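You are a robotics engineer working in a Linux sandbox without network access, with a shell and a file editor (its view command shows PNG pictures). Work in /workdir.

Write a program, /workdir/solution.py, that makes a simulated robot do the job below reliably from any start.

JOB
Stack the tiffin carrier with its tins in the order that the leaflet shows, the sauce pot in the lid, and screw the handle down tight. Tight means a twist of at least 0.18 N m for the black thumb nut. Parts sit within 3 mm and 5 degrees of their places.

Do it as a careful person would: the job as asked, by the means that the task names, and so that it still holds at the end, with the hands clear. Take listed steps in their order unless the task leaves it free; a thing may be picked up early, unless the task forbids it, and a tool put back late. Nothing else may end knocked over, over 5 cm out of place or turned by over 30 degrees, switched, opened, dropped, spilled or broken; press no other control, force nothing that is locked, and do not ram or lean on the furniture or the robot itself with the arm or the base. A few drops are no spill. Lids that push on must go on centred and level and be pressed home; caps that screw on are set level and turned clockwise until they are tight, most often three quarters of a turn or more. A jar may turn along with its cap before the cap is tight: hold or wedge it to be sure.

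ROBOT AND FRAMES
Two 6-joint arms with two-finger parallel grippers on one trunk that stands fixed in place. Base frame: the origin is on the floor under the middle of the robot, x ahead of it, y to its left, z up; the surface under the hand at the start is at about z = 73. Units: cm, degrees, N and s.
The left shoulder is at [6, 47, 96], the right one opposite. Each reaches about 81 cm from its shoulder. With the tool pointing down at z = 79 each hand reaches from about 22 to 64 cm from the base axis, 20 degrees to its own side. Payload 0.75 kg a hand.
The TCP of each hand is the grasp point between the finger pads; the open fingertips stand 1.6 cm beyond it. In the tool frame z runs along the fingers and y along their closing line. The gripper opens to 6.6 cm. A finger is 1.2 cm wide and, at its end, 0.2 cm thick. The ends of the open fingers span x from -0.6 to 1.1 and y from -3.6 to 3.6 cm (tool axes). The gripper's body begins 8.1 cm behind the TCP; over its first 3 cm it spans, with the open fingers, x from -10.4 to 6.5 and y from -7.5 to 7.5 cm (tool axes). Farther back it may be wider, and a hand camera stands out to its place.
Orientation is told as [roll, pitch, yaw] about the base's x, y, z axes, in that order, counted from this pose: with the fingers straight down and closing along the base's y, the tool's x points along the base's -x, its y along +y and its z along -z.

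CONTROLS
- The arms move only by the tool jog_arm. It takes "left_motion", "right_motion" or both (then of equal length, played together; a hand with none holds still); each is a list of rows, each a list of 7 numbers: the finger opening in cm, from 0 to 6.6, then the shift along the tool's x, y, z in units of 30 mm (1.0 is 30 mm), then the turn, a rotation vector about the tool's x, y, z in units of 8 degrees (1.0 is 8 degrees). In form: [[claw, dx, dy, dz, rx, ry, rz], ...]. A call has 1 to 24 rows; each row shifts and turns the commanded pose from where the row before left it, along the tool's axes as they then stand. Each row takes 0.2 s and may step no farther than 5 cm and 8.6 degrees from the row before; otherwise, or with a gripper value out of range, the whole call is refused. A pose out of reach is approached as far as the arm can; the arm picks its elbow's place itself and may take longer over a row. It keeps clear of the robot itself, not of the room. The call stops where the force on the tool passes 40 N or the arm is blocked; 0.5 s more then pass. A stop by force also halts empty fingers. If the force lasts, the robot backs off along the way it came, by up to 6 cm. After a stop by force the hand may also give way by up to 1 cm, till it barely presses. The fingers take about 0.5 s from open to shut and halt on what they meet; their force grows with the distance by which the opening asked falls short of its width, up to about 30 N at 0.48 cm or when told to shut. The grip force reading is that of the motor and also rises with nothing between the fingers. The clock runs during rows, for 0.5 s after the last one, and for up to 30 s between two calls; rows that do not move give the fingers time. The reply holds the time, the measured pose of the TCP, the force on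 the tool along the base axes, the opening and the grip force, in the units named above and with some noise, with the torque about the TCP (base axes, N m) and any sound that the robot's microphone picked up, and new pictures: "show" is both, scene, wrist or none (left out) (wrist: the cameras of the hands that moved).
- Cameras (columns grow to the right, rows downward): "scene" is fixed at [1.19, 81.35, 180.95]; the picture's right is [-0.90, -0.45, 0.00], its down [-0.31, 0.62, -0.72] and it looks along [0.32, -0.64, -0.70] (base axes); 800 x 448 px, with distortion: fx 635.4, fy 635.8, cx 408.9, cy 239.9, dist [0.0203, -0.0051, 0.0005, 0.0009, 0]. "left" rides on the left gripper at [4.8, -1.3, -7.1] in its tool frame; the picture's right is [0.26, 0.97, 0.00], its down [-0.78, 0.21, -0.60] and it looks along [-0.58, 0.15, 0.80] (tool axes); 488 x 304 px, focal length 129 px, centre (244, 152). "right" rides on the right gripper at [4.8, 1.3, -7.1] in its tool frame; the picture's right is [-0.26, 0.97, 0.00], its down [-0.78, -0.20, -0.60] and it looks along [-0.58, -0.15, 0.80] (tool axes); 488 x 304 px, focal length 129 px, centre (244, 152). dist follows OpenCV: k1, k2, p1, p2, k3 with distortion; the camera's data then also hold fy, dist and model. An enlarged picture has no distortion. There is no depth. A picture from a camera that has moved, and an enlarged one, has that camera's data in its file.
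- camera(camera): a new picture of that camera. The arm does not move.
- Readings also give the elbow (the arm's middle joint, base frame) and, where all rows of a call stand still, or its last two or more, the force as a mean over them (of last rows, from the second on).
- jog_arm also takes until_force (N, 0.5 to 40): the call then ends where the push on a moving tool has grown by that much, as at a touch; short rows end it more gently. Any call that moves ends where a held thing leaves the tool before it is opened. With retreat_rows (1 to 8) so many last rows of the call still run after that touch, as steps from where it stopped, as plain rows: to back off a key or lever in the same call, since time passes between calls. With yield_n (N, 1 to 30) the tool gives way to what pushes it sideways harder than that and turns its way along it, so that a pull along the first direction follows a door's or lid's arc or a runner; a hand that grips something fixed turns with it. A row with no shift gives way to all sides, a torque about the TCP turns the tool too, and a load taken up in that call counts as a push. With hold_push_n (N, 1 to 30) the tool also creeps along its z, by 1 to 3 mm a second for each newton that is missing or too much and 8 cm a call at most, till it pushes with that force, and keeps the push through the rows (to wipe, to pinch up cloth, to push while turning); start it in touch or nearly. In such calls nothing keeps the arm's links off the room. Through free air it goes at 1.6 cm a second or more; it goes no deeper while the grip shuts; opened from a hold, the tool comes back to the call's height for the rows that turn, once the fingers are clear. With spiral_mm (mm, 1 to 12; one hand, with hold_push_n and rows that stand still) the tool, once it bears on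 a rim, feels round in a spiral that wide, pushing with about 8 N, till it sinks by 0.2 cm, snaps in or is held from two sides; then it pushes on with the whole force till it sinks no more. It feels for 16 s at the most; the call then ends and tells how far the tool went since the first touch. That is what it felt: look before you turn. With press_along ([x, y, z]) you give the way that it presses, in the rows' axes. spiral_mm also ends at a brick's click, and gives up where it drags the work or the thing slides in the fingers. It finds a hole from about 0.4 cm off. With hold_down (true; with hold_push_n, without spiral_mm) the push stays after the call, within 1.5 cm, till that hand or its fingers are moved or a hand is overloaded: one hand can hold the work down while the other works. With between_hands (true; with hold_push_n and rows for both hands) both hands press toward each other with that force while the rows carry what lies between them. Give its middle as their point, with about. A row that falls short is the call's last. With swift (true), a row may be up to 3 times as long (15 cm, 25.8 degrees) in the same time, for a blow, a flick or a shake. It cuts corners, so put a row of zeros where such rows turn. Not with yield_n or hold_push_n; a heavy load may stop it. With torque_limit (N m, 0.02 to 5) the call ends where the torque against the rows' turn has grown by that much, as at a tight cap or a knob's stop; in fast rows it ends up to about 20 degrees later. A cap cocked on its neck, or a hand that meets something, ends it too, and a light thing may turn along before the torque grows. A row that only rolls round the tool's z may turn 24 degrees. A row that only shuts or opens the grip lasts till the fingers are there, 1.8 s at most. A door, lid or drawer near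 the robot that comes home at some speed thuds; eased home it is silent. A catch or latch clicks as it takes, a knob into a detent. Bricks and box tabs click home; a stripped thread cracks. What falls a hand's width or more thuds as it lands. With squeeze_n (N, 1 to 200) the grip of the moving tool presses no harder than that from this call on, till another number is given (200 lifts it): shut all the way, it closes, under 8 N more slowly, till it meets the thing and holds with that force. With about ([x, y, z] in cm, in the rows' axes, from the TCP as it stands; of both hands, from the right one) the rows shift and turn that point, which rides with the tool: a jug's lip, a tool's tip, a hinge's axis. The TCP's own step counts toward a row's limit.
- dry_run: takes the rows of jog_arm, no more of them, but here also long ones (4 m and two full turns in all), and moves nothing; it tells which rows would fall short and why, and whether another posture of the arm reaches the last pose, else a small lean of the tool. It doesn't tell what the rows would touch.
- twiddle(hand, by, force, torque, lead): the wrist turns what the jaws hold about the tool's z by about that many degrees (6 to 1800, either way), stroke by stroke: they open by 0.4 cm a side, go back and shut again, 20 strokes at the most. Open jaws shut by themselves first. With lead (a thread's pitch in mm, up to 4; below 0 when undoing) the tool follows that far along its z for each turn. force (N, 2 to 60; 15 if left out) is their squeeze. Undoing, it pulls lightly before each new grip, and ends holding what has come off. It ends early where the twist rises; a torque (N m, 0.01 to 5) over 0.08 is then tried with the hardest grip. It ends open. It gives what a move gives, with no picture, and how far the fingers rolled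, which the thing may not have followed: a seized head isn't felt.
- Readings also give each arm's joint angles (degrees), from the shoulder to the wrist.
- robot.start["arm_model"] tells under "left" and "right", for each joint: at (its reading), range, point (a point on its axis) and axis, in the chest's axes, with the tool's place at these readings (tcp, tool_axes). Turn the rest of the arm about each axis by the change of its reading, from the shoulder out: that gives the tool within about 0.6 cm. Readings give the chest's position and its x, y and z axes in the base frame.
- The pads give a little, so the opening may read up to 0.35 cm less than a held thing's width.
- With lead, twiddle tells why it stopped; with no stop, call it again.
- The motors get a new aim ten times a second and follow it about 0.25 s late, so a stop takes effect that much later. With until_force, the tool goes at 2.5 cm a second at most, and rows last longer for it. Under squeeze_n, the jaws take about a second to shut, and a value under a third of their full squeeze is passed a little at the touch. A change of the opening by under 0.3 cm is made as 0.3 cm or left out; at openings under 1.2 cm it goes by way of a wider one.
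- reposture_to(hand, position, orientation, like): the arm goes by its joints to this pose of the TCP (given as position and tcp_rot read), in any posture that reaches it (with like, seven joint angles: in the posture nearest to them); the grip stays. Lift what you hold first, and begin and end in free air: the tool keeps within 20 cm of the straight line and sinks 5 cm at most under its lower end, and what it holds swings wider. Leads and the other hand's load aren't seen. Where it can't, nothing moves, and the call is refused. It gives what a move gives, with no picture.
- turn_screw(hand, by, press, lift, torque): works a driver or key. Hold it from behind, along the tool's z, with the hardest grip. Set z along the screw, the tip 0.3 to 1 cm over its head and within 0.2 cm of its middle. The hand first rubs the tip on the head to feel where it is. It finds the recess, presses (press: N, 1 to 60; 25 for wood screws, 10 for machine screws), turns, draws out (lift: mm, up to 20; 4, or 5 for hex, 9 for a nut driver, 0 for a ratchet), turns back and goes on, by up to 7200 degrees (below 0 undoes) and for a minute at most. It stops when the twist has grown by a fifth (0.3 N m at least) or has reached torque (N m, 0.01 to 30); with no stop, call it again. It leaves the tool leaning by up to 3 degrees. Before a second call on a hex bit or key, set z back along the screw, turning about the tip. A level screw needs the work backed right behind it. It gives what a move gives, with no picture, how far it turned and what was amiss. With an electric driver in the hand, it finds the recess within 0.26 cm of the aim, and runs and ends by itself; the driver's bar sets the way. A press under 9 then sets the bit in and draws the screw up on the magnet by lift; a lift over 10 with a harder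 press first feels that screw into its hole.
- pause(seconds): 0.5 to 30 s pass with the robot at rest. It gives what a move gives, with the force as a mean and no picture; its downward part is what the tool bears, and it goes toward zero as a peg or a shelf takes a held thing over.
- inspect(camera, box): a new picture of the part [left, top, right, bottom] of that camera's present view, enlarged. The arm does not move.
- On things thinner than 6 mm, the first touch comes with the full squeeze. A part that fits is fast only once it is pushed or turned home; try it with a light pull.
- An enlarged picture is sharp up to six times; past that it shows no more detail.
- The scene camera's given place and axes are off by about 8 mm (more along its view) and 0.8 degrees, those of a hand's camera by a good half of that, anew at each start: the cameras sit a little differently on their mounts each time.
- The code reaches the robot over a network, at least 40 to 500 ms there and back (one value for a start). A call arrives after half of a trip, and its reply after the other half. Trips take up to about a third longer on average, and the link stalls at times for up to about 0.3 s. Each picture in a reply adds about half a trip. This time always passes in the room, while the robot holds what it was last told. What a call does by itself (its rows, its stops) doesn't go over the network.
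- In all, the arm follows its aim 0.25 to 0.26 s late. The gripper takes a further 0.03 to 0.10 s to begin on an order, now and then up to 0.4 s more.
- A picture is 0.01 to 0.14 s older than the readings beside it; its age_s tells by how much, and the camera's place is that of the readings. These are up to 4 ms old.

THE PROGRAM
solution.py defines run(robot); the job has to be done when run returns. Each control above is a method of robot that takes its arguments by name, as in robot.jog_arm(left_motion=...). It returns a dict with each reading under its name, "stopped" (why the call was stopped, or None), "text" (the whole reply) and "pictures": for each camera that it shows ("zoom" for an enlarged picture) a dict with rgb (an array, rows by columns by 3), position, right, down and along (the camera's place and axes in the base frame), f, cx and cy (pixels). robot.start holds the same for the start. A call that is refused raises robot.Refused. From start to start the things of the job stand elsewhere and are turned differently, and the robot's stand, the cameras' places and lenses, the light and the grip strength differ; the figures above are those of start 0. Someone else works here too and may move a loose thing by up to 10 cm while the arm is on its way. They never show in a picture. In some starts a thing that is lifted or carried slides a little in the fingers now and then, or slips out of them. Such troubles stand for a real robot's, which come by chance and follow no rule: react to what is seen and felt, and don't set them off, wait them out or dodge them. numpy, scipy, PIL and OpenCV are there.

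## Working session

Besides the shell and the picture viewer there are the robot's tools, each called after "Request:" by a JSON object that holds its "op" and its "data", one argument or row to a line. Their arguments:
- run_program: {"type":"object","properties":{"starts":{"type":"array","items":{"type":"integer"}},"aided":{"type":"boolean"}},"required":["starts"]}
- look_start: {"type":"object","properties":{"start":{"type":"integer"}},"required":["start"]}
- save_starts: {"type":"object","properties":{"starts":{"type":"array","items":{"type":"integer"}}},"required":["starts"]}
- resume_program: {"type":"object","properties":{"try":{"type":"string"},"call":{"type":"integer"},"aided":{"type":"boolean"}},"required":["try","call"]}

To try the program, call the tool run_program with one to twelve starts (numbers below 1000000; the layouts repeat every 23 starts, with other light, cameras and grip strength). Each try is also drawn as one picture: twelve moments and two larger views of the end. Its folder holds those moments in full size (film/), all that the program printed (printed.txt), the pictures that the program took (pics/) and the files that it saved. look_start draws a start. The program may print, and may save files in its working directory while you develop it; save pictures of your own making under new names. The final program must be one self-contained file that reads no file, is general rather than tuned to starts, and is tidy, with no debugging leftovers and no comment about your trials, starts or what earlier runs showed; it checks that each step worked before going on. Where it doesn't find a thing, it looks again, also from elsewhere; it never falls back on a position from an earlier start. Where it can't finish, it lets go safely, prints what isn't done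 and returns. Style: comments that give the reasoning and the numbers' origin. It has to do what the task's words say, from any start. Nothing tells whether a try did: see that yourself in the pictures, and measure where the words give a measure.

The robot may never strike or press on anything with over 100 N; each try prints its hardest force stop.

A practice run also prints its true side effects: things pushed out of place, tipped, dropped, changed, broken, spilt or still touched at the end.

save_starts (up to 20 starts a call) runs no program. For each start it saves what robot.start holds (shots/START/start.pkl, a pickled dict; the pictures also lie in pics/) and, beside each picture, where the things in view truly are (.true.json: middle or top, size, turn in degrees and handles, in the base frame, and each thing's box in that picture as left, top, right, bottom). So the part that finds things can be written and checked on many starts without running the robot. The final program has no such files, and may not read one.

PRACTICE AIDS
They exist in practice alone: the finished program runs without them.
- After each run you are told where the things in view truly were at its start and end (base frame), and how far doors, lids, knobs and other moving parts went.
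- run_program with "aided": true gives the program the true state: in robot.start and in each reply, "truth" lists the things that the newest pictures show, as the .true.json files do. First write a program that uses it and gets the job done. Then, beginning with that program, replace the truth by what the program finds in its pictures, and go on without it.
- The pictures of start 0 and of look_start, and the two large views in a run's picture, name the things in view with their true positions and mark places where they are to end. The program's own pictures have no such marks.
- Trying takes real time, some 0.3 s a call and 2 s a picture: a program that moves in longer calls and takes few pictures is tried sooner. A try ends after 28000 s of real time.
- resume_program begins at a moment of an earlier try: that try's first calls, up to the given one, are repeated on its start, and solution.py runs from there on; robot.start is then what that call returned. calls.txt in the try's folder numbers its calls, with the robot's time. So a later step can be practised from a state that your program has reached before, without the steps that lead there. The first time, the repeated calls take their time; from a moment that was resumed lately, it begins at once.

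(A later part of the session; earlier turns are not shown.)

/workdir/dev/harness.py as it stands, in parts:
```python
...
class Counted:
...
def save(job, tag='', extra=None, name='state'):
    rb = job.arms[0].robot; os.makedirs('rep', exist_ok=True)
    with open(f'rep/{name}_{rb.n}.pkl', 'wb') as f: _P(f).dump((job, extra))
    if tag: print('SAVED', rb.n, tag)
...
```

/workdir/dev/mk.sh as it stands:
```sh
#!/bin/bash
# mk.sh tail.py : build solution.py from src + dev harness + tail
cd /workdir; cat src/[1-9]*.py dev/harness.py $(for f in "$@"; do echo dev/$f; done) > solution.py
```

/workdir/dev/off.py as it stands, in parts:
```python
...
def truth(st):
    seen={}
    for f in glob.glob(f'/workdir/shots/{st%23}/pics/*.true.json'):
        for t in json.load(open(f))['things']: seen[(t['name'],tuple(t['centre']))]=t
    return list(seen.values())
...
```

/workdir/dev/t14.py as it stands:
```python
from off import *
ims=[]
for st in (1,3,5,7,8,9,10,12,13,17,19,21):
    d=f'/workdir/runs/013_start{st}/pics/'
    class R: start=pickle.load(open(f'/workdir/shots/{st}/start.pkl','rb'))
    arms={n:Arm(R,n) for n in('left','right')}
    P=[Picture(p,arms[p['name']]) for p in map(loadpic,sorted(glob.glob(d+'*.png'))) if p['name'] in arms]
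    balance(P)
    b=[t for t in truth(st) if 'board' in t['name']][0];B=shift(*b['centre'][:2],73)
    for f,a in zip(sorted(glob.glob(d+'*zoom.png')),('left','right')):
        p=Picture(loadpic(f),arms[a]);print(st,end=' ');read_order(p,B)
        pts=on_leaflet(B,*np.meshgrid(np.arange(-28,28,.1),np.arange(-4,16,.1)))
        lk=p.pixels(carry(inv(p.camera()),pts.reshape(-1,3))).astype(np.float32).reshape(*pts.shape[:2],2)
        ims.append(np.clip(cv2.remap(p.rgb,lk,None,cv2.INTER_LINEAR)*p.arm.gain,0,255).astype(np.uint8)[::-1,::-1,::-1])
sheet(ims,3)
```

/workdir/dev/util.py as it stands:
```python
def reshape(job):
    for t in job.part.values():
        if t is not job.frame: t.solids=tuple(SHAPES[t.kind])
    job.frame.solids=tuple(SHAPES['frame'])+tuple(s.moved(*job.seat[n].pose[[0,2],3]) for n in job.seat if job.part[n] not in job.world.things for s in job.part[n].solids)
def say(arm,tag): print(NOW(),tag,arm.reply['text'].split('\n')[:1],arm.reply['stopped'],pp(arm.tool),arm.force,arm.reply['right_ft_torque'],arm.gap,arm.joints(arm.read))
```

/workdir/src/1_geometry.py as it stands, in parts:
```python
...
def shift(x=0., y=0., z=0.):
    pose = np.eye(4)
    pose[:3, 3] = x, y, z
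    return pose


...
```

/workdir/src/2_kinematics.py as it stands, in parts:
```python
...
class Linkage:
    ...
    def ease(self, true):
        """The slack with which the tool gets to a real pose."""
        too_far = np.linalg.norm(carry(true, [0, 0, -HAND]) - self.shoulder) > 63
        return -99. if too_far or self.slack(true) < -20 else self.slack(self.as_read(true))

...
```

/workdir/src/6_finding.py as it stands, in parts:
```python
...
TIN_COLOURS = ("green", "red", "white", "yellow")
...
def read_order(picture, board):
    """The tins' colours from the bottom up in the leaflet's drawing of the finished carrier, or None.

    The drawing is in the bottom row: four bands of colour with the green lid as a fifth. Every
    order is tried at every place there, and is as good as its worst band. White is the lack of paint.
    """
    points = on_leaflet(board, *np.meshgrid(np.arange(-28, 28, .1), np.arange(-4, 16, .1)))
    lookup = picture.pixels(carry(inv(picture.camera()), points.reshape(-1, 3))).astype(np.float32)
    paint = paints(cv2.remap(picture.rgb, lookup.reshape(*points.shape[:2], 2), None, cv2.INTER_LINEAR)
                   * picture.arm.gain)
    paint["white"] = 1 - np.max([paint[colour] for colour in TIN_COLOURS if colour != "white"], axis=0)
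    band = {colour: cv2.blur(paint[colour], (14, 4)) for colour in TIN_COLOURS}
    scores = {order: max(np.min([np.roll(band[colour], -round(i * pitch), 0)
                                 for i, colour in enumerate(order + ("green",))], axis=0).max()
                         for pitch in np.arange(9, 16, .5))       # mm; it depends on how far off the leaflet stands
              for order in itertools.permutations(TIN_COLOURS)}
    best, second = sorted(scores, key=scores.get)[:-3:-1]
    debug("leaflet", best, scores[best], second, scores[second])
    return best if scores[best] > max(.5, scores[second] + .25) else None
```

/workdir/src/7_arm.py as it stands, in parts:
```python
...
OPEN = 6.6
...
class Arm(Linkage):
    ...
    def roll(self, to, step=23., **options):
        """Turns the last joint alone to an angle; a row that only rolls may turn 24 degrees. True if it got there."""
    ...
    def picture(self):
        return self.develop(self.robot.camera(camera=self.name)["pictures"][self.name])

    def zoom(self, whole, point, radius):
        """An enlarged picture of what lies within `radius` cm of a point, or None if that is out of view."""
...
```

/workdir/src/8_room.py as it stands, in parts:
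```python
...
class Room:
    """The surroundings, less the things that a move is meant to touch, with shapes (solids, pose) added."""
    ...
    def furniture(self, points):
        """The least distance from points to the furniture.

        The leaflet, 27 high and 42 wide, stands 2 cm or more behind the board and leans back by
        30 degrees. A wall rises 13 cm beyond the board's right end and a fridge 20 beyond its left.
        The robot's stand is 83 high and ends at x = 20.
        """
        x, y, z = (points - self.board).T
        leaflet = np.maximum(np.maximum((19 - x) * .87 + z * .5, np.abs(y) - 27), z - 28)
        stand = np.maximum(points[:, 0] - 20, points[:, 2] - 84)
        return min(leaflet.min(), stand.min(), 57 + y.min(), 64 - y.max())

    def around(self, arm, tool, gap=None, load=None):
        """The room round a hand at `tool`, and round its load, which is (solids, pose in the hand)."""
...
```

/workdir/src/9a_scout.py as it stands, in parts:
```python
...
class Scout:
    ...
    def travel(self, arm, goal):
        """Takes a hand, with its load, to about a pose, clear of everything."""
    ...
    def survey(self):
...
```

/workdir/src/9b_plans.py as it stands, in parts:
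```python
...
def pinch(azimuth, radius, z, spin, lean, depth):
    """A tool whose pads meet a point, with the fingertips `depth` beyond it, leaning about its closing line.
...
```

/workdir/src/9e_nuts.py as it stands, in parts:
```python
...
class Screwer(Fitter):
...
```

View /workdir/pics/a.png

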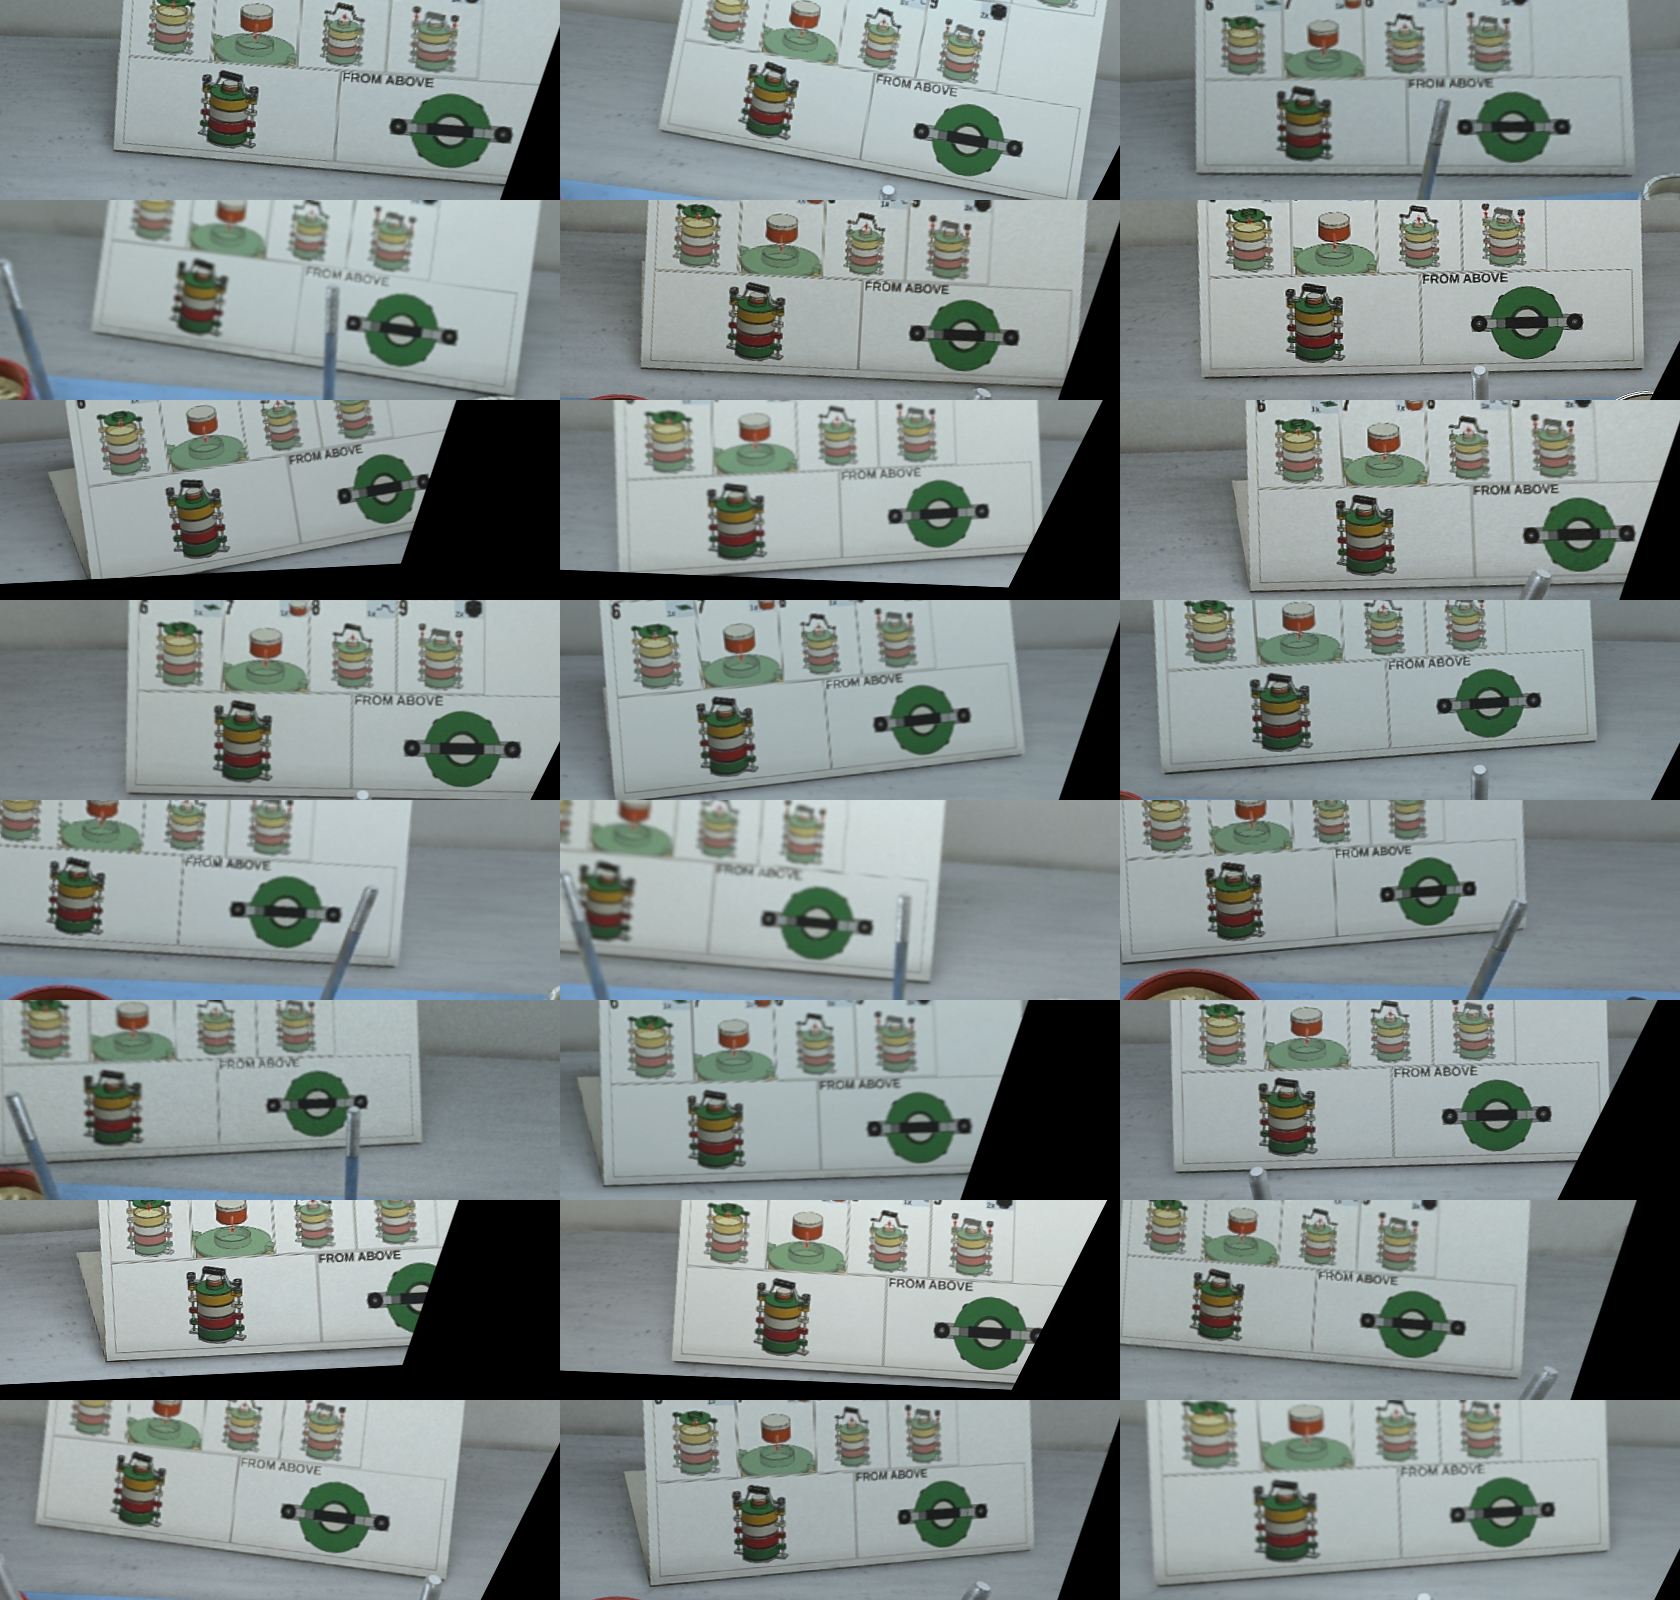

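```bash
cd /workdir && python - <<'E'
s=open('src/6_finding.py').read()
i=s.index('    band = {colour: cv2.blur');j=s.index('    best, second')
s=s[:i]+'''    scores = collections.defaultdict(float)
    for pitch in range(10, 14):     # mm; 11.5 on the sheet, which may stand nearer or farther
        band = {colour: cv2.blur(paint[colour], (14, pitch)) for colour in TIN_COLOURS}
        for order in itertools.permutations(TIN_COLOURS):
            bands = [np.roll(band[colour], -i * pitch, 0) for i, colour in enumerate(order)]
            # The pot hides the lid's upper half.
            lid = 2 * np.roll(band["green"], -4 * pitch, 0)
            scores[order] = max(scores[order], np.min(bands + [lid], axis=0).max())
'''+s[j:]
s=s.replace('np.arange(-28, 28, .1)','np.arange(-34, 34, .1)').replace('max(.5, scores[second] + .25)','max(.5, scores[second] + .1)')
open('src/6_finding.py','w').write(s)
E
cd dev; python t14.py; python - <<'E'
from off import *
for st in range(23):
    T=truth(st);b=[t for t in T if 'board' in t['name']][0];l=[t for t in T if 'leaf' in t['name']][0]
    print(st,np.subtract(l['centre'],b['centre'])[:2],l['yaw']+90,b['yaw']+90,end=' | ')
E
```

```text
1 [] leaflet ('green', 'red', 'white', 'yellow') 0.83 ('red', 'white', 'yellow', 'green') 0.8
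1 [] leaflet ('green', 'red', 'white', 'yellow') 0.84 ('red', 'white', 'yellow', 'green') 0.79
3 [] leaflet ('green', 'red', 'white', 'yellow') 0.83 ('red', 'white', 'yellow', 'green') 0.77
3 [] leaflet ('green', 'red', 'white', 'yellow') 0.85 ('red', 'white', 'yellow', 'green') 0.8
5 [] leaflet ('green', 'red', 'white', 'yellow') 0.92 ('red', 'white', 'yellow', 'green') 0.78
5 [] leaflet ('green', 'red', 'white', 'yellow') 0.92 ('red', 'white', 'yellow', 'green') 0.76
7 [] leaflet ('green', 'red', 'white', 'yellow') 0.88 ('red', 'white', 'yellow', 'green') 0.74
7 [] leaflet ('green', 'red', 'white', 'yellow') 0.89 ('red', 'white', 'yellow', 'green') 0.78
8 [] leaflet ('green', 'red', 'white', 'yellow') 0.89 ('red', 'white', 'yellow', 'green') 0.76
8 [] leaflet ('green', 'red', 'white', 'yellow') 0.88 ('red', 'white', 'yellow', 'green') 0.76
9 [] leaflet ('green', 'red', 'white', 'yellow') 0.85 ('red', 'white', 'yellow', 'green') 0.77
9 [] leaflet ('green', 'red', 'white', 'yellow') 0.86 ('red', 'white', 'yellow', 'green') 0.77
10 [] leaflet ('green', 'red', 'white', 'yellow') 0.89 ('red', 'white', 'yellow', 'green') 0.79
10 [] leaflet ('green', 'red', 'white', 'yellow') 0.88 ('red', 'white', 'yellow', 'green') 0.78
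12 [] leaflet ('green', 'red', 'white', 'yellow') 0.89 ('red', 'white', 'yellow', 'green') 0.76
12 [] leaflet ('green', 'red', 'white', 'yellow') 0.89 ('red', 'white', 'yellow', 'green') 0.8
13 [] leaflet ('green', 'red', 'white', 'yellow') 0.84 ('red', 'white', 'yellow', 'green') 0.77
13 [] leaflet ('green', 'red', 'white', 'yellow') 0.9 ('red', 'white', 'yellow', 'green') 0.79
17 [] leaflet ('green', 'red', 'white', 'yellow') 0.91 ('red', 'white', 'yellow', 'green') 0.76
17 [] leaflet ('green', 'red', 'white', 'yellow') 0.92 ('red', 'white', 'yellow', 'green') 0.76
19 [] leaflet ('green', 'red', 'white', 'yellow') 0.91 ('red', 'white', 'yellow', 'green') 0.72
19 [] leaflet ('green', 'red', 'white', 'yellow') 0.9 ('red', 'white', 'yellow', 'green') 0.74
21 [] leaflet ('green', 'red', 'white', 'yellow') 0.89 ('red', 'white', 'yellow', 'green') 0.76
21 [] leaflet ('green', 'red', 'white', 'yellow') 0.89 ('red', 'white', 'yellow', 'green') 0.77Traceback (most recent call last):
  File "<stdin>", line 3, in <module>
IndexError: list index out of range
```

```bash
cd /workdir && python - <<'E'
s=open('src/6_finding.py').read()
i=s.index('            bands = [np.roll');j=s.index('    best, second')
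s=s[:i]+'''            bands = [np.roll(band[colour], -i * pitch, 0) for i, colour in enumerate(order + ("green",))]
            scores[order] = max(scores[order], np.min(bands, axis=0).max())
'''+s[j:]
open('src/6_finding.py','w').write(s)
E
cd dev; python t14.py | awk '{print $1,$4,$5,$6,$7,$8,$9,$10,$11,$12,$13}'; python - <<'E'
from off import *
for st in range(23):
    T=truth(st);b=[t for t in T if 'board' in t['name']][0];l=[t for t in T if 'leaf' in t['name']]
    if l: print(st,np.subtract(l[0]['centre'],b['centre'])[:2],l[0]['yaw']+90,b['yaw']+90,end=' | ')
E
```

```text
1 ('green', 'red', 'white', 'yellow') 0.83 ('red', 'white', 'yellow', 'green') 0.61
1 ('green', 'red', 'white', 'yellow') 0.83 ('red', 'white', 'yellow', 'green') 0.59
3 ('green', 'red', 'white', 'yellow') 0.82 ('white', 'green', 'red', 'yellow') 0.58
3 ('green', 'red', 'white', 'yellow') 0.84 ('red', 'white', 'yellow', 'green') 0.62
5 ('green', 'red', 'white', 'yellow') 0.85 ('red', 'white', 'yellow', 'green') 0.58
5 ('green', 'red', 'white', 'yellow') 0.84 ('red', 'white', 'yellow', 'green') 0.57
7 ('green', 'red', 'white', 'yellow') 0.85 ('red', 'white', 'yellow', 'green') 0.57
7 ('green', 'red', 'white', 'yellow') 0.85 ('red', 'white', 'yellow', 'green') 0.58
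8 ('green', 'red', 'white', 'yellow') 0.83 ('red', 'white', 'yellow', 'green') 0.6
8 ('green', 'red', 'white', 'yellow') 0.84 ('red', 'white', 'yellow', 'green') 0.63
9 ('green', 'red', 'white', 'yellow') 0.85 ('red', 'white', 'yellow', 'green') 0.59
9 ('green', 'red', 'white', 'yellow') 0.84 ('red', 'white', 'yellow', 'green') 0.6
10 ('green', 'red', 'white', 'yellow') 0.85 ('red', 'white', 'yellow', 'green') 0.61
10 ('green', 'red', 'white', 'yellow') 0.84 ('red', 'white', 'yellow', 'green') 0.64
12 ('green', 'red', 'white', 'yellow') 0.84 ('red', 'white', 'yellow', 'green') 0.59
12 ('green', 'red', 'white', 'yellow') 0.86 ('red', 'white', 'yellow', 'green') 0.6
13 ('green', 'red', 'white', 'yellow') 0.83 ('red', 'white', 'yellow', 'green') 0.6
13 ('green', 'red', 'white', 'yellow') 0.86 ('red', 'white', 'yellow', 'green') 0.59
17 ('green', 'red', 'white', 'yellow') 0.85 ('red', 'white', 'yellow', 'green') 0.57
17 ('green', 'red', 'white', 'yellow') 0.84 ('red', 'white', 'yellow', 'green') 0.57
19 ('green', 'red', 'white', 'yellow') 0.82 ('white', 'green', 'red', 'yellow') 0.6
19 ('green', 'red', 'white', 'yellow') 0.83 ('white', 'green', 'red', 'yellow') 0.58
21 ('green', 'red', 'white', 'yellow') 0.85 ('red', 'white', 'yellow', 'green') 0.59
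21 ('green', 'red', 'white', 'yellow') 0.85 ('red', 'white', 'yellow', 'green') 0.63
1 [32.6 -4.4] -4.0 0.0 | 2 [31.2  3.1] 6.0 0.0 | 5 [30.3 -2.3] -1.0 0.0 | 6 [31.2 -1.6] 3.0 0.0 | 7 [32.1  0.8] 7.0 0.0 | 9 [32.3  2.4] 8.0 0.0 | 13 [31.5  2.2] 2.0 0.0 | 16 [29.7 -3.7] -1.0 0.0 | 18 [29.  -5.2] -1.0 0.0 | 22 [31.3  7.8] 1.0 0.0 | 
```

```bash
cd /workdir && sed -i 's/np.abs(y) - 27), z - 28)/np.abs(y) - 30), z - 28)/' src/8_room.py && cat > dev/r4.py <<'E'
def run(robot):
    job=Screwer(Counted(robot));job.seek=lambda t:print('MISSING',t.name)
    tr=robot.start['truth'];seen={}
    def note(d):
        tr=d.get('truth') or [];tr=tr if isinstance(tr,list) else tr['things']
        for x in tr: seen[(x['name'],round(x['centre'][0]),round(x['centre'][1]))]=x
    note(robot.start);cam=robot.camera
    def camera(**k):
        d=cam(**k);note(d);return d
    class R:
        start=robot.start;Refused=robot.Refused
        def __getattr__(s,k): return camera if k=='camera' else getattr(robot,k)
    job.arms[0].robot.r=R()
    job.survey();save(job,'surveyed');arm=job.right;arm.claw=OPEN
    for x in list(seen.values()):
        if 'nut' in x['name'] or 'handle' in x['name'] and x['tilt']>45:
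            c=np.array([*x['centre'][:2],75.1]);room=Room(job.world);print(x)
            for lean,h in ((0,5),(-25,5),(25,5)):
                V=[shift(*c)@shift(z=h)@pinch(a,0,0,90,lean,.65) for a in range(0,360,30)]
                V=[(min(arm.ease(v),20)/10+min(room.around(arm,v,OPEN),3),i,v) for i,v in enumerate(V) if arm.ease(v)>2]
                if not V: print('none',lean);continue
                try: job.travel(arm,max(V)[2])
                except Trouble as e: print(e);continue
                save(job,'',(x,lean),'view');p=arm.picture();arm.zoom(p,c,2.6 if 'nut' in x['name'] else 9)
E
dev/mk.sh util.py r4.py
```

```text
(no output)
```

Request:
{"op": "run_program", "data": {
  "starts": [31,33,39,40,44,32,27,35],
  "aided": true
}}

```text
start 31: the program crashed; ended at 68 s after 36 calls; force stops 0; side effects: none; picture: runs/034_start31/film.png
truly, at the start (base frame, cm): green enamel tin middle [30.9, -12.1, 75.6], turned -112.0 degrees; red enamel tin middle [53.5, 14.2, 75.6], turned -90.0 degrees; white enamel tin middle [50.5, -30.6, 75.6], turned 43.0 degrees; yellow enamel tin middle [38.0, 14.2, 75.6], turned -90.0 degrees; carrier lid middle [51.6, 37.0, 74.6], turned -23.0 degrees; orange sauce pot middle [27.6, 9.0, 75.1], turned -14.0 degrees; carrier handle middle [37.4, -52.2, 76.1], turned -143.0 degrees; black thumb nut middle [25.7, -31.5, 74.3], turned -90.0 degrees; black thumb nut middle [53.5, -48.4, 74.8], turned -32.0 degrees; blue prep board middle [44.5, -6.3, 73.4], turned -90.0 degrees; carrier frame middle [47.5, -6.3, 83.0], turned -90.0 degrees
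truly, at the end (base frame, cm): green enamel tin middle [30.9, -12.1, 75.6], turned -112.0 degrees; red enamel tin middle [53.5, 14.2, 75.6], turned -90.0 degrees; white enamel tin middle [50.5, -30.6, 75.6], turned 43.0 degrees; yellow enamel tin middle [38.0, 14.2, 75.6], turned -90.0 degrees; carrier lid middle [51.6, 37.0, 74.6], turned -23.0 degrees; orange sauce pot middle [27.6, 9.0, 75.1], turned -14.0 degrees; carrier handle middle [37.4, -52.2, 76.1], turned -143.0 degrees; black thumb nut middle [25.7, -31.5, 74.3], turned -90.0 degrees; black thumb nut middle [53.5, -48.4, 74.8], turned -32.0 degrees
[36] found green tin 1.36 [ 31.02 -12.1   73.81] h67.3 t0.1 [0.95 0.86 0.9  0.75 0.8  0.67 0.84]
[36] found red tin 1.37 [53.63 14.32 73.81] h89.9 t0.2 [0.94 1.   0.77 0.79 0.94 0.83 0.91 0.94]
[36] found white tin 1.5 [ 50.8  -30.51  73.8 ] h42.7 t0.0 [0.78 0.9  0.67 0.96 0.97 0.93 1.   0.85 0.82]
[36] found yellow tin 1.3 [38.15 14.32 73.83] h90.2 t0.1 [0.96 0.81 0.83 0.91 0.89 0.92 0.93]
[36] found lid 1.6 [51.76 37.14 73.61] h157.2 t0.5 [0.82 0.88 0.85 0.86 0.88 0.85 0.81 0.88]
[36] found frame 1.19 [47.76 -6.22 73.83] h90.0 t0.1 [1.   0.91 0.95 0.91 1.   1.   0.97 0.96 0.92 0.6  0.92]
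[36] found pot 1.51 [27.77  9.07 73.99] h1.7 t1.2 [0.96 1.   1.   0.94 0.83]
[36] found handle 1.19 [ 37.89 -52.08  73.41] h36.7 t5.2 [0.85 0.82 0.9  0.75 0.93]
[36] found nut 1 1.69 [ 53.83 -48.35  73.8 ] h0.3 t0.0 [0.84 0.96]
[36] found nut 2 1.0 [ 25.05 -31.32  72.82] h1.2 t22.1 [0.74 0.88 0.56 0.81]
Traceback (most recent call last):
  File "solution.py", line 1902, in run
    job.survey();save(job,'surveyed');arm=job.right;arm.claw=OPEN
                 ~~~~^^^^^^^^^^^^^^^^
  File "solution.py", line 1857, in save
    with open(f'rep/{name}_{rb.n}.pkl', 'wb') as f: _P(f).dump((job, extra))
                                                    ~~~~~~~~~~^^^^^^^^^^^^^^
AttributeError: Can't get local object 'run.<locals>.<lambda>'

start 33: the program crashed; ended at 61 s after 36 calls; force stops 0; side effects: none; picture: runs/034_start33/film.png
truly, at the start (base frame, cm): green enamel tin middle [48.0, -26.8, 75.6], turned -90.0 degrees; red enamel tin middle [61.0, 15.2, 75.6], turned -89.0 degrees; white enamel tin middle [63.5, -26.8, 75.6], turned -90.0 degrees; yellow enamel tin middle [43.1, 16.4, 75.6], turned -52.0 degrees; carrier lid middle [62.4, 37.9, 74.6], turned -13.0 degrees; orange sauce pot middle [38.6, 32.5, 75.1], turned -111.0 degrees; carrier handle middle [57.9, -47.1, 76.1], turned -103.0 degrees; black thumb nut middle [68.4, -47.0, 74.8], turned -25.0 degrees; black thumb nut middle [35.0, -41.4, 74.3], turned 90.0 degrees; blue prep board middle [54.5, -6.3, 73.4], turned -90.0 degrees; carrier frame middle [57.5, -6.3, 83.0], turned -90.0 degrees
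truly, at the end (base frame, cm): green enamel tin middle [48.0, -26.8, 75.6], turned -90.0 degrees; red enamel tin middle [61.0, 15.2, 75.6], turned -89.0 degrees; white enamel tin middle [63.5, -26.8, 75.6], turned -90.0 degrees; yellow enamel tin middle [43.1, 16.4, 75.6], turned -52.0 degrees; carrier lid middle [62.4, 37.9, 74.6], turned -13.0 degrees; orange sauce pot middle [38.6, 32.5, 75.1], turned -111.0 degrees; carrier handle middle [57.9, -47.1, 76.1], turned -103.0 degrees; black thumb nut middle [68.4, -47.0, 74.8], turned -25.0 degrees; black thumb nut middle [35.0, -41.4, 74.3], turned 90.0 degrees
[36] found green tin 1.31 [ 47.36 -27.34  73.78] h89.2 t0.1 [0.91 0.93 0.81 0.71 0.72 0.74 0.81 0.82]
[36] found red tin 1.45 [60.83 14.36 73.84] h89.9 t0.2 [0.91 0.95 0.88 0.94 0.9  0.87 0.93 0.93 0.94]
[36] found white tin 1.46 [ 62.86 -27.68  73.79] h89.3 t0.1 [1.   0.7  0.96 0.8  0.76 0.84 0.82 0.94 0.84 0.92]
[36] found yellow tin 1.36 [42.98 15.82 73.82] h127.0 t0.1 [0.75 0.93 0.89 0.96 0.81 0.98 0.97 0.9  0.9 ]
[36] found lid 1.53 [62.61 36.87 73.76] h165.6 t8.0 [0.81 0.86 0.85 0.85 0.76 0.82 0.82 0.84]
[36] found frame 1.39 [57.13 -7.12 73.83] h89.2 t0.1 [0.95 0.89 0.97 0.92 0.95 0.98 0.91 0.98]
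[36] found pot 1.54 [38.56 31.8  74.17] h-4.2 t7.1 [0.92 1.   0.9  0.9  0.92]
[36] found handle 1.24 [ 56.9  -47.69  73.58] h76.0 t5.8 [0.89 0.76 0.88 0.81 0.84 0.87 0.91]
[36] found nut 1 1.52 [ 67.44 -47.94  73.8 ] h-0.1 t0.0 [0.65 0.57 0.93 0.89]
[36] found nut 2 1.25 [ 33.61 -42.39  72.9 ] h-3.8 t19.7 [0.8  0.82 0.62 0.79]
Traceback (most recent call last):
  File "solution.py", line 1902, in run
    job.survey();save(job,'surveyed');arm=job.right;arm.claw=OPEN
                 ~~~~^^^^^^^^^^^^^^^^
  File "solution.py", line 1857, in save
    with open(f'rep/{name}_{rb.n}.pkl', 'wb') as f: _P(f).dump((job, extra))
                                                    ~~~~~~~~~~^^^^^^^^^^^^^^
AttributeError: Can't get local object 'run.<locals>.<lambda>'

start 39: the program crashed; ended at 0 s after 1 calls; force stops 0; side effects: none; picture: runs/034_start39/film.png
truly, at the start (base frame, cm): green enamel tin middle [37.9, -28.5, 75.6], turned 0.0 degrees; red enamel tin middle [53.5, 14.2, 75.6], turned -90.0 degrees; white enamel tin middle [53.5, -26.8, 75.6], turned -90.0 degrees; yellow enamel tin middle [32.5, 7.2, 75.6], turned -109.0 degrees; carrier lid middle [52.7, 35.1, 74.6], turned -49.0 degrees; orange sauce pot middle [31.8, 27.5, 75.1], turned 105.0 degrees; carrier handle middle [53.2, -43.8, 76.4], turned -176.0 degrees; black thumb nut middle [32.3, -37.7, 74.8], turned 28.0 degrees; black thumb nut middle [47.1, -52.1, 74.3], turned 167.0 degrees; carrier frame middle [47.5, -6.3, 83.0], turned -90.0 degrees; blue prep board middle [44.5, -6.3, 73.4], turned -90.0 degrees; tiffin leaflet middle [74.2, -10.0, 86.3], turned -91.0 degrees
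truly, at the end (base frame, cm): green enamel tin middle [37.9, -28.5, 75.6], turned 0.0 degrees; red enamel tin middle [53.5, 14.2, 75.6], turned -90.0 degrees; white enamel tin middle [53.5, -26.8, 75.6], turned -90.0 degrees; yellow enamel tin middle [32.5, 7.2, 75.6], turned -109.0 degrees; carrier lid middle [52.7, 35.1, 74.6], turned -49.0 degrees; orange sauce pot middle [31.8, 27.5, 75.1], turned 105.0 degrees; carrier handle middle [53.2, -43.8, 76.4], turned -176.0 degrees; black thumb nut middle [32.3, -37.7, 74.8], turned 28.0 degrees; black thumb nut middle [47.1, -52.1, 74.3], turned 167.0 degrees; carrier frame middle [47.5, -6.3, 83.0], turned -90.0 degrees; blue prep board middle [44.5, -6.3, 73.4], turned -90.0 degrees; tiffin leaflet middle [74.2, -10.0, 86.3], turned -91.0 degrees
Traceback (most recent call last):
  File "solution.py", line 1902, in run
    job.survey();save(job,'surveyed');arm=job.right;arm.claw=OPEN
    ~~~~~~~~~~^^
  File "solution.py", line 1180, in survey
    arm.send(sweep(arm, arm.aim, arm.forward(arm.joints(arm.aim) + [0, -10, 0, 0, 5, 0])))
    ~~~~~~~~^^^^^^^^^^^^^^^^^^^^^^^^^^^^^^^^^^^^^^^^^^^^^^^^^^^^^^^^^^^^^^^^^^^^^^^^^^^^^^
  File "solution.py", line 889, in send
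    self.note(self.robot.jog_arm(**{self.name + "_motion": rows}, **options))
              ~~~~~~~~~~~~~~~~~~^^^^^^^^^^^^^^^^^^^^^^^^^^^^^^^^^^^^^^^^^^^^
  File "solution.py", line 1841, in call
    s.last = f(**a); s.n += 1
             ~^^^^^
Refused: 6.61 is not a number from 0 to 6.6

start 40: the program crashed; ended at 64 s after 36 calls; force stops 0; side effects: none; picture: runs/034_start40/film.png
truly, at the start (base frame, cm): green enamel tin middle [33.0, -31.8, 75.6], turned -90.0 degrees; red enamel tin middle [48.5, 9.2, 75.6], turned -90.0 degrees; white enamel tin middle [48.5, -31.8, 75.6], turned -90.0 degrees; yellow enamel tin middle [33.0, 9.2, 75.6], turned -90.0 degrees; carrier lid middle [37.8, 29.4, 74.6], turned 149.0 degrees; orange sauce pot middle [23.0, 4.2, 75.1], turned 42.0 degrees; carrier handle middle [28.2, -46.7, 76.4], turned -20.0 degrees; black thumb nut middle [20.9, -35.2, 74.3], turned -94.0 degrees; black thumb nut middle [33.7, -57.2, 74.0], turned -83.0 degrees; carrier frame middle [42.5, -11.3, 83.0], turned -90.0 degrees; blue prep board middle [39.5, -11.3, 73.4], turned -90.0 degrees
truly, at the end (base frame, cm): green enamel tin middle [33.0, -31.8, 75.6], turned -90.0 degrees; red enamel tin middle [48.5, 9.2, 75.6], turned -90.0 degrees; white enamel tin middle [48.5, -31.8, 75.6], turned -90.0 degrees; yellow enamel tin middle [33.0, 9.2, 75.6], turned -90.0 degrees; carrier lid middle [37.8, 29.4, 74.6], turned 149.0 degrees; orange sauce pot middle [23.0, 4.2, 75.1], turned 42.0 degrees; carrier handle middle [28.2, -46.7, 76.4], turned -20.0 degrees; black thumb nut middle [20.9, -35.2, 74.3], turned -94.0 degrees; black thumb nut middle [33.7, -57.2, 74.0], turned -83.0 degrees
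[36] found green tin 1.37 [ 33.27 -31.77  73.8 ] h89.7 t0.0 [0.9  0.94 0.73 0.83 0.91 0.88]
[36] found red tin 1.22 [48.84  9.02 73.8 ] h89.8 t0.1 [0.9  0.79 0.69 0.89 0.85 0.93 0.89 0.81]
[36] found white tin 1.59 [ 48.75 -31.93  73.8 ] h89.9 t0.0 [0.77 0.83 0.79 0.97 0.94 0.89 0.91 0.89]
[36] found yellow tin 1.24 [33.32  9.12 73.81] h90.1 t0.1 [0.73 0.78 0.88 0.8  0.9  0.84 0.8 ]
[36] found lid 1.54 [38.19 29.27 73.78] h148.3 t0.1 [0.89 0.8  0.81 0.74 0.84 0.93 0.97]
[36] found frame 1.38 [ 42.81 -11.4   73.82] h90.0 t0.1 [0.9  0.92 0.84 0.97 0.98 0.98 1.   0.96 0.88]
[36] found pot 1.52 [23.1   3.91 74.14] h3.7 t7.7 [0.95 1.   0.89]
[36] found handle 1.25 [ 28.42 -46.83  73.88] h160.0 t0.1 [0.64 0.96 0.8  0.86 0.84]
[36] found nut 1 1.53 [ 33.9  -57.16  73.52] h0.3 t10.7 [0.65 0.6 ]
[36] found nut 2 1.53 [ 33.83 -57.12  73.63] h0.2 t10.8 [0.75 0.53]
MISSING nut 1
Traceback (most recent call last):
  File "solution.py", line 1902, in run
    job.survey();save(job,'surveyed');arm=job.right;arm.claw=OPEN
                 ~~~~^^^^^^^^^^^^^^^^
  File "solution.py", line 1857, in save
    with open(f'rep/{name}_{rb.n}.pkl', 'wb') as f: _P(f).dump((job, extra))
                                                    ~~~~~~~~~~^^^^^^^^^^^^^^
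AttributeError: Can't get local object 'run.<locals>.<lambda>'

start 44: the program crashed; ended at 61 s after 36 calls; force stops 0; side effects: none; picture: runs/034_start44/film.png
truly, at the start (base frame, cm): green enamel tin middle [31.9, -19.3, 75.6], turned 101.0 degrees; red enamel tin middle [53.5, 14.2, 75.6], turned -90.0 degrees; white enamel tin middle [55.9, -43.7, 75.6], turned 131.0 degrees; yellow enamel tin middle [38.0, 14.2, 75.6], turned -90.0 degrees; carrier lid middle [45.5, 34.6, 74.6], turned 154.0 degrees; orange sauce pot middle [30.8, 38.7, 74.9], turned -169.0 degrees; carrier handle middle [34.8, -44.8, 76.4], turned 8.0 degrees; black thumb nut middle [31.5, -38.0, 74.8], turned -122.0 degrees; black thumb nut middle [35.2, -54.0, 74.0], turned 14.0 degrees; blue prep board middle [44.5, -6.3, 73.4], turned -90.0 degrees; carrier frame middle [47.5, -6.3, 83.0], turned -90.0 degrees
truly, at the end (base frame, cm): green enamel tin middle [31.9, -19.3, 75.6], turned 101.0 degrees; red enamel tin middle [53.5, 14.2, 75.6], turned -90.0 degrees; white enamel tin middle [55.9, -43.7, 75.6], turned 131.0 degrees; yellow enamel tin middle [38.0, 14.2, 75.6], turned -90.0 degrees; carrier lid middle [45.5, 34.6, 74.6], turned 154.0 degrees; orange sauce pot middle [30.8, 38.7, 74.9], turned -169.0 degrees; carrier handle middle [34.8, -44.8, 76.4], turned 8.0 degrees; black thumb nut middle [31.5, -38.0, 74.8], turned -122.0 degrees; black thumb nut middle [35.2, -54.0, 74.0], turned 14.0 degrees
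[36] found green tin 1.47 [ 31.46 -19.49  73.79] h99.6 t0.1 [0.88 0.92 0.79 0.87 0.82 0.64]
[36] found red tin 1.38 [53.51 13.75 73.81] h89.3 t0.1 [0.87 0.96 0.74 1.   0.94 0.76 0.81 0.87]
[36] found white tin 1.49 [ 55.38 -44.23  73.8 ] h130.3 t0.1 [0.57 0.6  0.8  0.72 0.75 0.8  0.7 ]
[36] found yellow tin 1.29 [38.03 13.94 73.82] h89.8 t0.1 [0.83 0.81 0.7  0.87 0.88 0.95 0.8 ]
[36] found lid 1.58 [45.74 34.18 73.76] h153.7 t0.0 [0.88 0.88 0.91 0.86 0.89 0.78 0.74 0.95]
[36] found frame 1.26 [47.43 -6.72 73.85] h89.4 t0.0 [0.97 0.93 0.95 0.86 0.95 0.92 0.9  0.85 0.71 0.96]
[36] found pot 1.42 [31.12 38.04 74.03] h-4.7 t17.4 [0.93 0.95 0.89 0.88 1.  ]
[36] found handle 1.28 [ 34.41 -45.17  73.95] h7.3 t0.8 [0.65 0.97 1.   0.91 0.84 0.83]
[36] found nut 1 1.62 [ 30.7  -38.49  73.79] h-3.1 t18.5 [0.81 0.86 0.59 0.77]
[36] found nut 2 1.51 [ 34.66 -54.95  71.99] h-1.5 t18.4 [0.88 0.64 0.75]
Traceback (most recent call last):
  File "solution.py", line 1902, in run
    job.survey();save(job,'surveyed');arm=job.right;arm.claw=OPEN
                 ~~~~^^^^^^^^^^^^^^^^
  File "solution.py", line 1857, in save
    with open(f'rep/{name}_{rb.n}.pkl', 'wb') as f: _P(f).dump((job, extra))
                                                    ~~~~~~~~~~^^^^^^^^^^^^^^
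AttributeError: Can't get local object 'run.<locals>.<lambda>'

start 32: the program crashed; ended at 59 s after 36 calls; force stops 0; side effects: none; picture: runs/034_start32/film.png
truly, at the start (base frame, cm): green enamel tin middle [34.4, -26.8, 75.6], turned -94.0 degrees; red enamel tin middle [53.5, 14.2, 75.6], turned -90.0 degrees; white enamel tin middle [43.7, -51.1, 75.5], turned 1.0 degrees; yellow enamel tin middle [33.3, -1.1, 75.6], turned 96.0 degrees; carrier lid middle [46.5, 35.2, 74.6], turned 100.0 degrees; orange sauce pot middle [30.4, 29.1, 75.1], turned 98.0 degrees; carrier handle middle [51.3, -34.5, 76.4], turned 73.0 degrees; black thumb nut middle [44.2, -30.1, 74.8], turned 21.0 degrees; black thumb nut middle [31.3, -51.2, 74.1], turned 26.0 degrees; carrier frame middle [47.5, -6.3, 83.0], turned -90.0 degrees; blue prep board middle [44.5, -6.3, 73.4], turned -90.0 degrees; tiffin leaflet middle [76.8, -3.9, 86.3], turned -82.0 degrees
truly, at the end (base frame, cm): green enamel tin middle [34.4, -26.8, 75.6], turned -94.0 degrees; red enamel tin middle [53.5, 14.2, 75.6], turned -90.0 degrees; white enamel tin middle [43.7, -51.1, 75.5], turned 1.0 degrees; yellow enamel tin middle [33.3, -1.1, 75.6], turned 96.0 degrees; carrier lid middle [46.5, 35.2, 74.6], turned 100.0 degrees; orange sauce pot middle [30.4, 29.1, 75.1], turned 98.0 degrees; carrier handle middle [51.3, -34.5, 76.4], turned 73.0 degrees; black thumb nut middle [44.2, -30.1, 74.8], turned 21.0 degrees; black thumb nut middle [31.3, -51.2, 74.1], turned 26.0 degrees
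[36] found green tin 1.34 [ 34.55 -26.65  73.78] h86.6 t0.0 [0.86 1.   0.74 0.83 0.88 0.84]
[36] found red tin 1.37 [53.65 14.36 73.78] h90.2 t0.2 [0.9  0.91 0.7  1.   0.89 0.77 0.77 0.93 1.  ]
[36] found white tin 1.37 [ 43.97 -50.59  73.97] h1.3 t8.0 [0.79 0.76 0.77 0.94 0.89 0.86]
[36] found yellow tin 1.23 [33.44 -0.98 73.79] h96.2 t0.1 [0.9  0.87 0.73 0.88 0.86 0.59]
[36] found lid 1.56 [46.63 35.29 73.77] h99.9 t0.0 [0.84 0.87 0.94 0.85 0.81 0.8  0.78 0.84]
[36] found frame 1.27 [47.77 -6.13 73.83] h90.1 t0.3 [1.   0.95 0.97 0.48 1.   0.96 0.86 0.9  0.52 0.98]
[36] found pot 1.55 [30.61 29.21 73.85] h-8.5 t0.0 [0.79 0.89 0.96 0.89 0.93]
[36] found handle 1.1 [ 51.65 -34.39  73.83] h72.9 t0.1 [0.83 0.87 0.9  0.96 0.98 0.92 0.68 0.95]
[36] found nut 1 1.66 [ 31.43 -51.11  73.41] h-3.7 t6.1 [1.   0.65 0.67]
[36] found nut 2 1.54 [ 44.4  -30.24  73.62] h-0.4 t8.9 [0.91 1.   0.62 1.  ]
Traceback (most recent call last):
  File "solution.py", line 1902, in run
    job.survey();save(job,'surveyed');arm=job.right;arm.claw=OPEN
                 ~~~~^^^^^^^^^^^^^^^^
  File "solution.py", line 1857, in save
    with open(f'rep/{name}_{rb.n}.pkl', 'wb') as f: _P(f).dump((job, extra))
                                                    ~~~~~~~~~~^^^^^^^^^^^^^^
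AttributeError: Can't get local object 'run.<locals>.<lambda>'

start 27: the program crashed; ended at 69 s after 36 calls; force stops 0; side effects: none; picture: runs/034_start27/film.png
truly, at the start (base frame, cm): green enamel tin middle [35.6, -33.2, 75.6], turned 169.0 degrees; red enamel tin middle [53.5, 14.2, 75.6], turned -90.0 degrees; white enamel tin middle [53.5, -26.8, 75.6], turned -90.0 degrees; yellow enamel tin middle [32.5, 11.8, 75.6], turned 81.0 degrees; carrier lid middle [50.0, 38.1, 74.5], turned -153.0 degrees; orange sauce pot middle [26.4, 31.9, 74.9], turned 139.0 degrees; carrier handle middle [51.0, -42.8, 76.4], turned 0.0 degrees; black thumb nut middle [42.4, -47.5, 74.8], turned 29.0 degrees; black thumb nut middle [53.8, -52.0, 74.0], turned -15.0 degrees; carrier frame middle [47.5, -6.3, 83.0], turned -90.0 degrees; blue prep board middle [44.5, -6.3, 73.4], turned -90.0 degrees; tiffin leaflet middle [76.4, -12.0, 86.3], turned -96.0 degrees
truly, at the end (base frame, cm): green enamel tin middle [35.6, -33.2, 75.6], turned 169.0 degrees; red enamel tin middle [53.5, 14.2, 75.6], turned -90.0 degrees; white enamel tin middle [53.5, -26.8, 75.6], turned -90.0 degrees; yellow enamel tin middle [32.5, 11.8, 75.6], turned 81.0 degrees; carrier lid middle [50.0, 38.1, 74.5], turned -153.0 degrees; orange sauce pot middle [26.4, 31.9, 74.9], turned 139.0 degrees; carrier handle middle [51.0, -42.8, 76.4], turned 0.0 degrees; black thumb nut middle [42.4, -47.5, 74.8], turned 29.0 degrees; black thumb nut middle [53.8, -52.0, 74.0], turned -15.0 degrees
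[36] found green tin 1.41 [ 34.95 -32.92  73.8 ] h169.5 t0.0 [0.76 0.77 0.94 0.73 0.89 0.8 ]
[36] found red tin 1.4 [53.06 14.41 73.8 ] h90.0 t0.1 [0.86 0.87 0.76 0.89 0.95 0.86 0.9  0.84 0.89 0.92]
[36] found white tin 1.47 [ 52.98 -26.59  73.79] h89.9 t0.1 [0.77 0.88 0.74 0.74 0.76 0.82 0.88 0.87 0.8 ]
[36] found yellow tin 1.53 [32.03 12.   73.78] h81.0 t0.1 [0.87 0.85 0.81 0.81 0.9  0.86 0.87]
[36] found lid 1.61 [49.61 38.2  73.59] h27.4 t7.6 [0.88 0.87 0.88 0.81 0.95 0.79 0.77 0.78]
[36] found frame 1.29 [47.06 -6.05 73.83] h89.9 t0.2 [1.   0.9  0.95 0.85 1.   0.96 0.88 0.93 0.71 0.98]
[36] found pot 1.48 [26.42 32.15 73.77] h1.6 t16.5 [0.84 0.93 0.87 0.93 1.  ]
[36] found handle 1.37 [ 50.51 -42.63  73.8 ] h-0.2 t0.1 [0.68 0.92 1.   0.97 0.94 0.89 0.92 0.92]
[36] found nut 1 1.69 [ 41.87 -47.92  73.54] h0.8 t20.0 [0.86 0.95 0.57 0.75]
[36] found nut 2 1.61 [ 53.24 -51.61  73.18] h0.2 t2.9 [0.74 0.92]
Traceback (most recent call last):
  File "solution.py", line 1902, in run
    job.survey();save(job,'surveyed');arm=job.right;arm.claw=OPEN
                 ~~~~^^^^^^^^^^^^^^^^
  File "solution.py", line 1857, in save
    with open(f'rep/{name}_{rb.n}.pkl', 'wb') as f: _P(f).dump((job, extra))
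                                                    ~~~~~~~~~~^^^^^^^^^^^^^^
AttributeError: Can't get local object 'run.<locals>.<lambda>'

start 35: the program crashed; ended at 58 s after 36 calls; force stops 0; side effects: none; picture: runs/034_start35/film.png
truly, at the start (base frame, cm): green enamel tin middle [40.3, -30.2, 75.6], turned 83.0 degrees; red enamel tin middle [58.5, 14.2, 75.6], turned -90.0 degrees; white enamel tin middle [56.3, -44.8, 75.6], turned 89.0 degrees; yellow enamel tin middle [40.5, 15.5, 75.6], turned -172.0 degrees; carrier lid middle [53.3, 34.1, 74.6], turned 116.0 degrees; orange sauce pot middle [33.2, 35.6, 75.1], turned 89.0 degrees; carrier handle middle [40.7, -53.1, 74.0], turned 1.0 degrees; black thumb nut middle [35.7, -10.9, 74.8], turned 37.0 degrees; black thumb nut middle [62.4, -21.2, 74.8], turned 149.0 degrees; blue prep board middle [49.5, -6.3, 73.4], turned -90.0 degrees; carrier frame middle [52.5, -6.3, 83.0], turned -90.0 degrees
truly, at the end (base frame, cm): green enamel tin middle [40.3, -30.2, 75.6], turned 83.0 degrees; red enamel tin middle [58.5, 14.2, 75.6], turned -90.0 degrees; white enamel tin middle [56.3, -44.8, 75.6], turned 89.0 degrees; yellow enamel tin middle [40.5, 15.5, 75.6], turned -172.0 degrees; carrier lid middle [53.3, 34.1, 74.6], turned 116.0 degrees; orange sauce pot middle [33.2, 35.6, 75.1], turned 89.0 degrees; carrier handle middle [40.7, -53.1, 74.0], turned 1.0 degrees; black thumb nut middle [35.7, -10.9, 74.8], turned 37.0 degrees; black thumb nut middle [62.4, -21.2, 74.8], turned 149.0 degrees
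[36] found green tin 1.45 [ 40.37 -30.37  73.8 ] h82.6 t0.1 [0.84 0.9  0.78 0.83 0.88 0.92 0.89 0.79]
[36] found red tin 1.38 [58.79 13.92 73.76] h89.7 t0.2 [0.83 0.86 0.8  0.79 0.85 0.79 0.83 1.   0.84 0.73]
[36] found white tin 1.53 [ 56.35 -45.07  73.8 ] h88.9 t0.0 [0.71 0.85 0.85 0.85 0.71 0.93 0.86 1.   1.  ]
[36] found yellow tin 1.33 [40.84 15.29 73.8 ] h7.3 t0.0 [0.88 0.92 0.8  0.93 0.85 0.88 0.85 0.81 0.94]
[36] found lid 1.62 [53.74 33.91 73.75] h115.5 t0.1 [0.78 0.79 0.83 0.76 0.85 0.76 0.87 0.84 0.71]
[36] found frame 1.35 [52.75 -6.56 73.8 ] h89.7 t0.1 [0.97 0.93 0.97 0.87 0.94 0.94 0.94 0.89 1.  ]
[36] found pot 1.44 [33.71 35.51 73.85] h7.5 t0.0 [0.77 0.87 0.89 0.87 0.93]
[36] found handle 0.99 [25.5   8.75 73.8 ] h48.0 t0.0 []
[36] found nut 1 1.61 [ 62.61 -21.56  73.79] h0.2 t0.0 [0.6  0.57 0.8  0.89 0.57 0.96 1.  ]
[36] found nut 2 1.35 [ 35.96 -11.12  73.8 ] h0.6 t0.0 [0.81 0.92 0.9  0.69 0.76]
MISSING handle
Traceback (most recent call last):
  File "solution.py", line 1902, in run
    job.survey();save(job,'surveyed');arm=job.right;arm.claw=OPEN
                 ~~~~^^^^^^^^^^^^^^^^
  File "solution.py", line 1857, in save
    with open(f'rep/{name}_{rb.n}.pkl', 'wb') as f: _P(f).dump((job, extra))
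                                                    ~~~~~~~~~~^^^^^^^^^^^^^^
AttributeError: Can't get local object 'run.<locals>.<lambda>'
```

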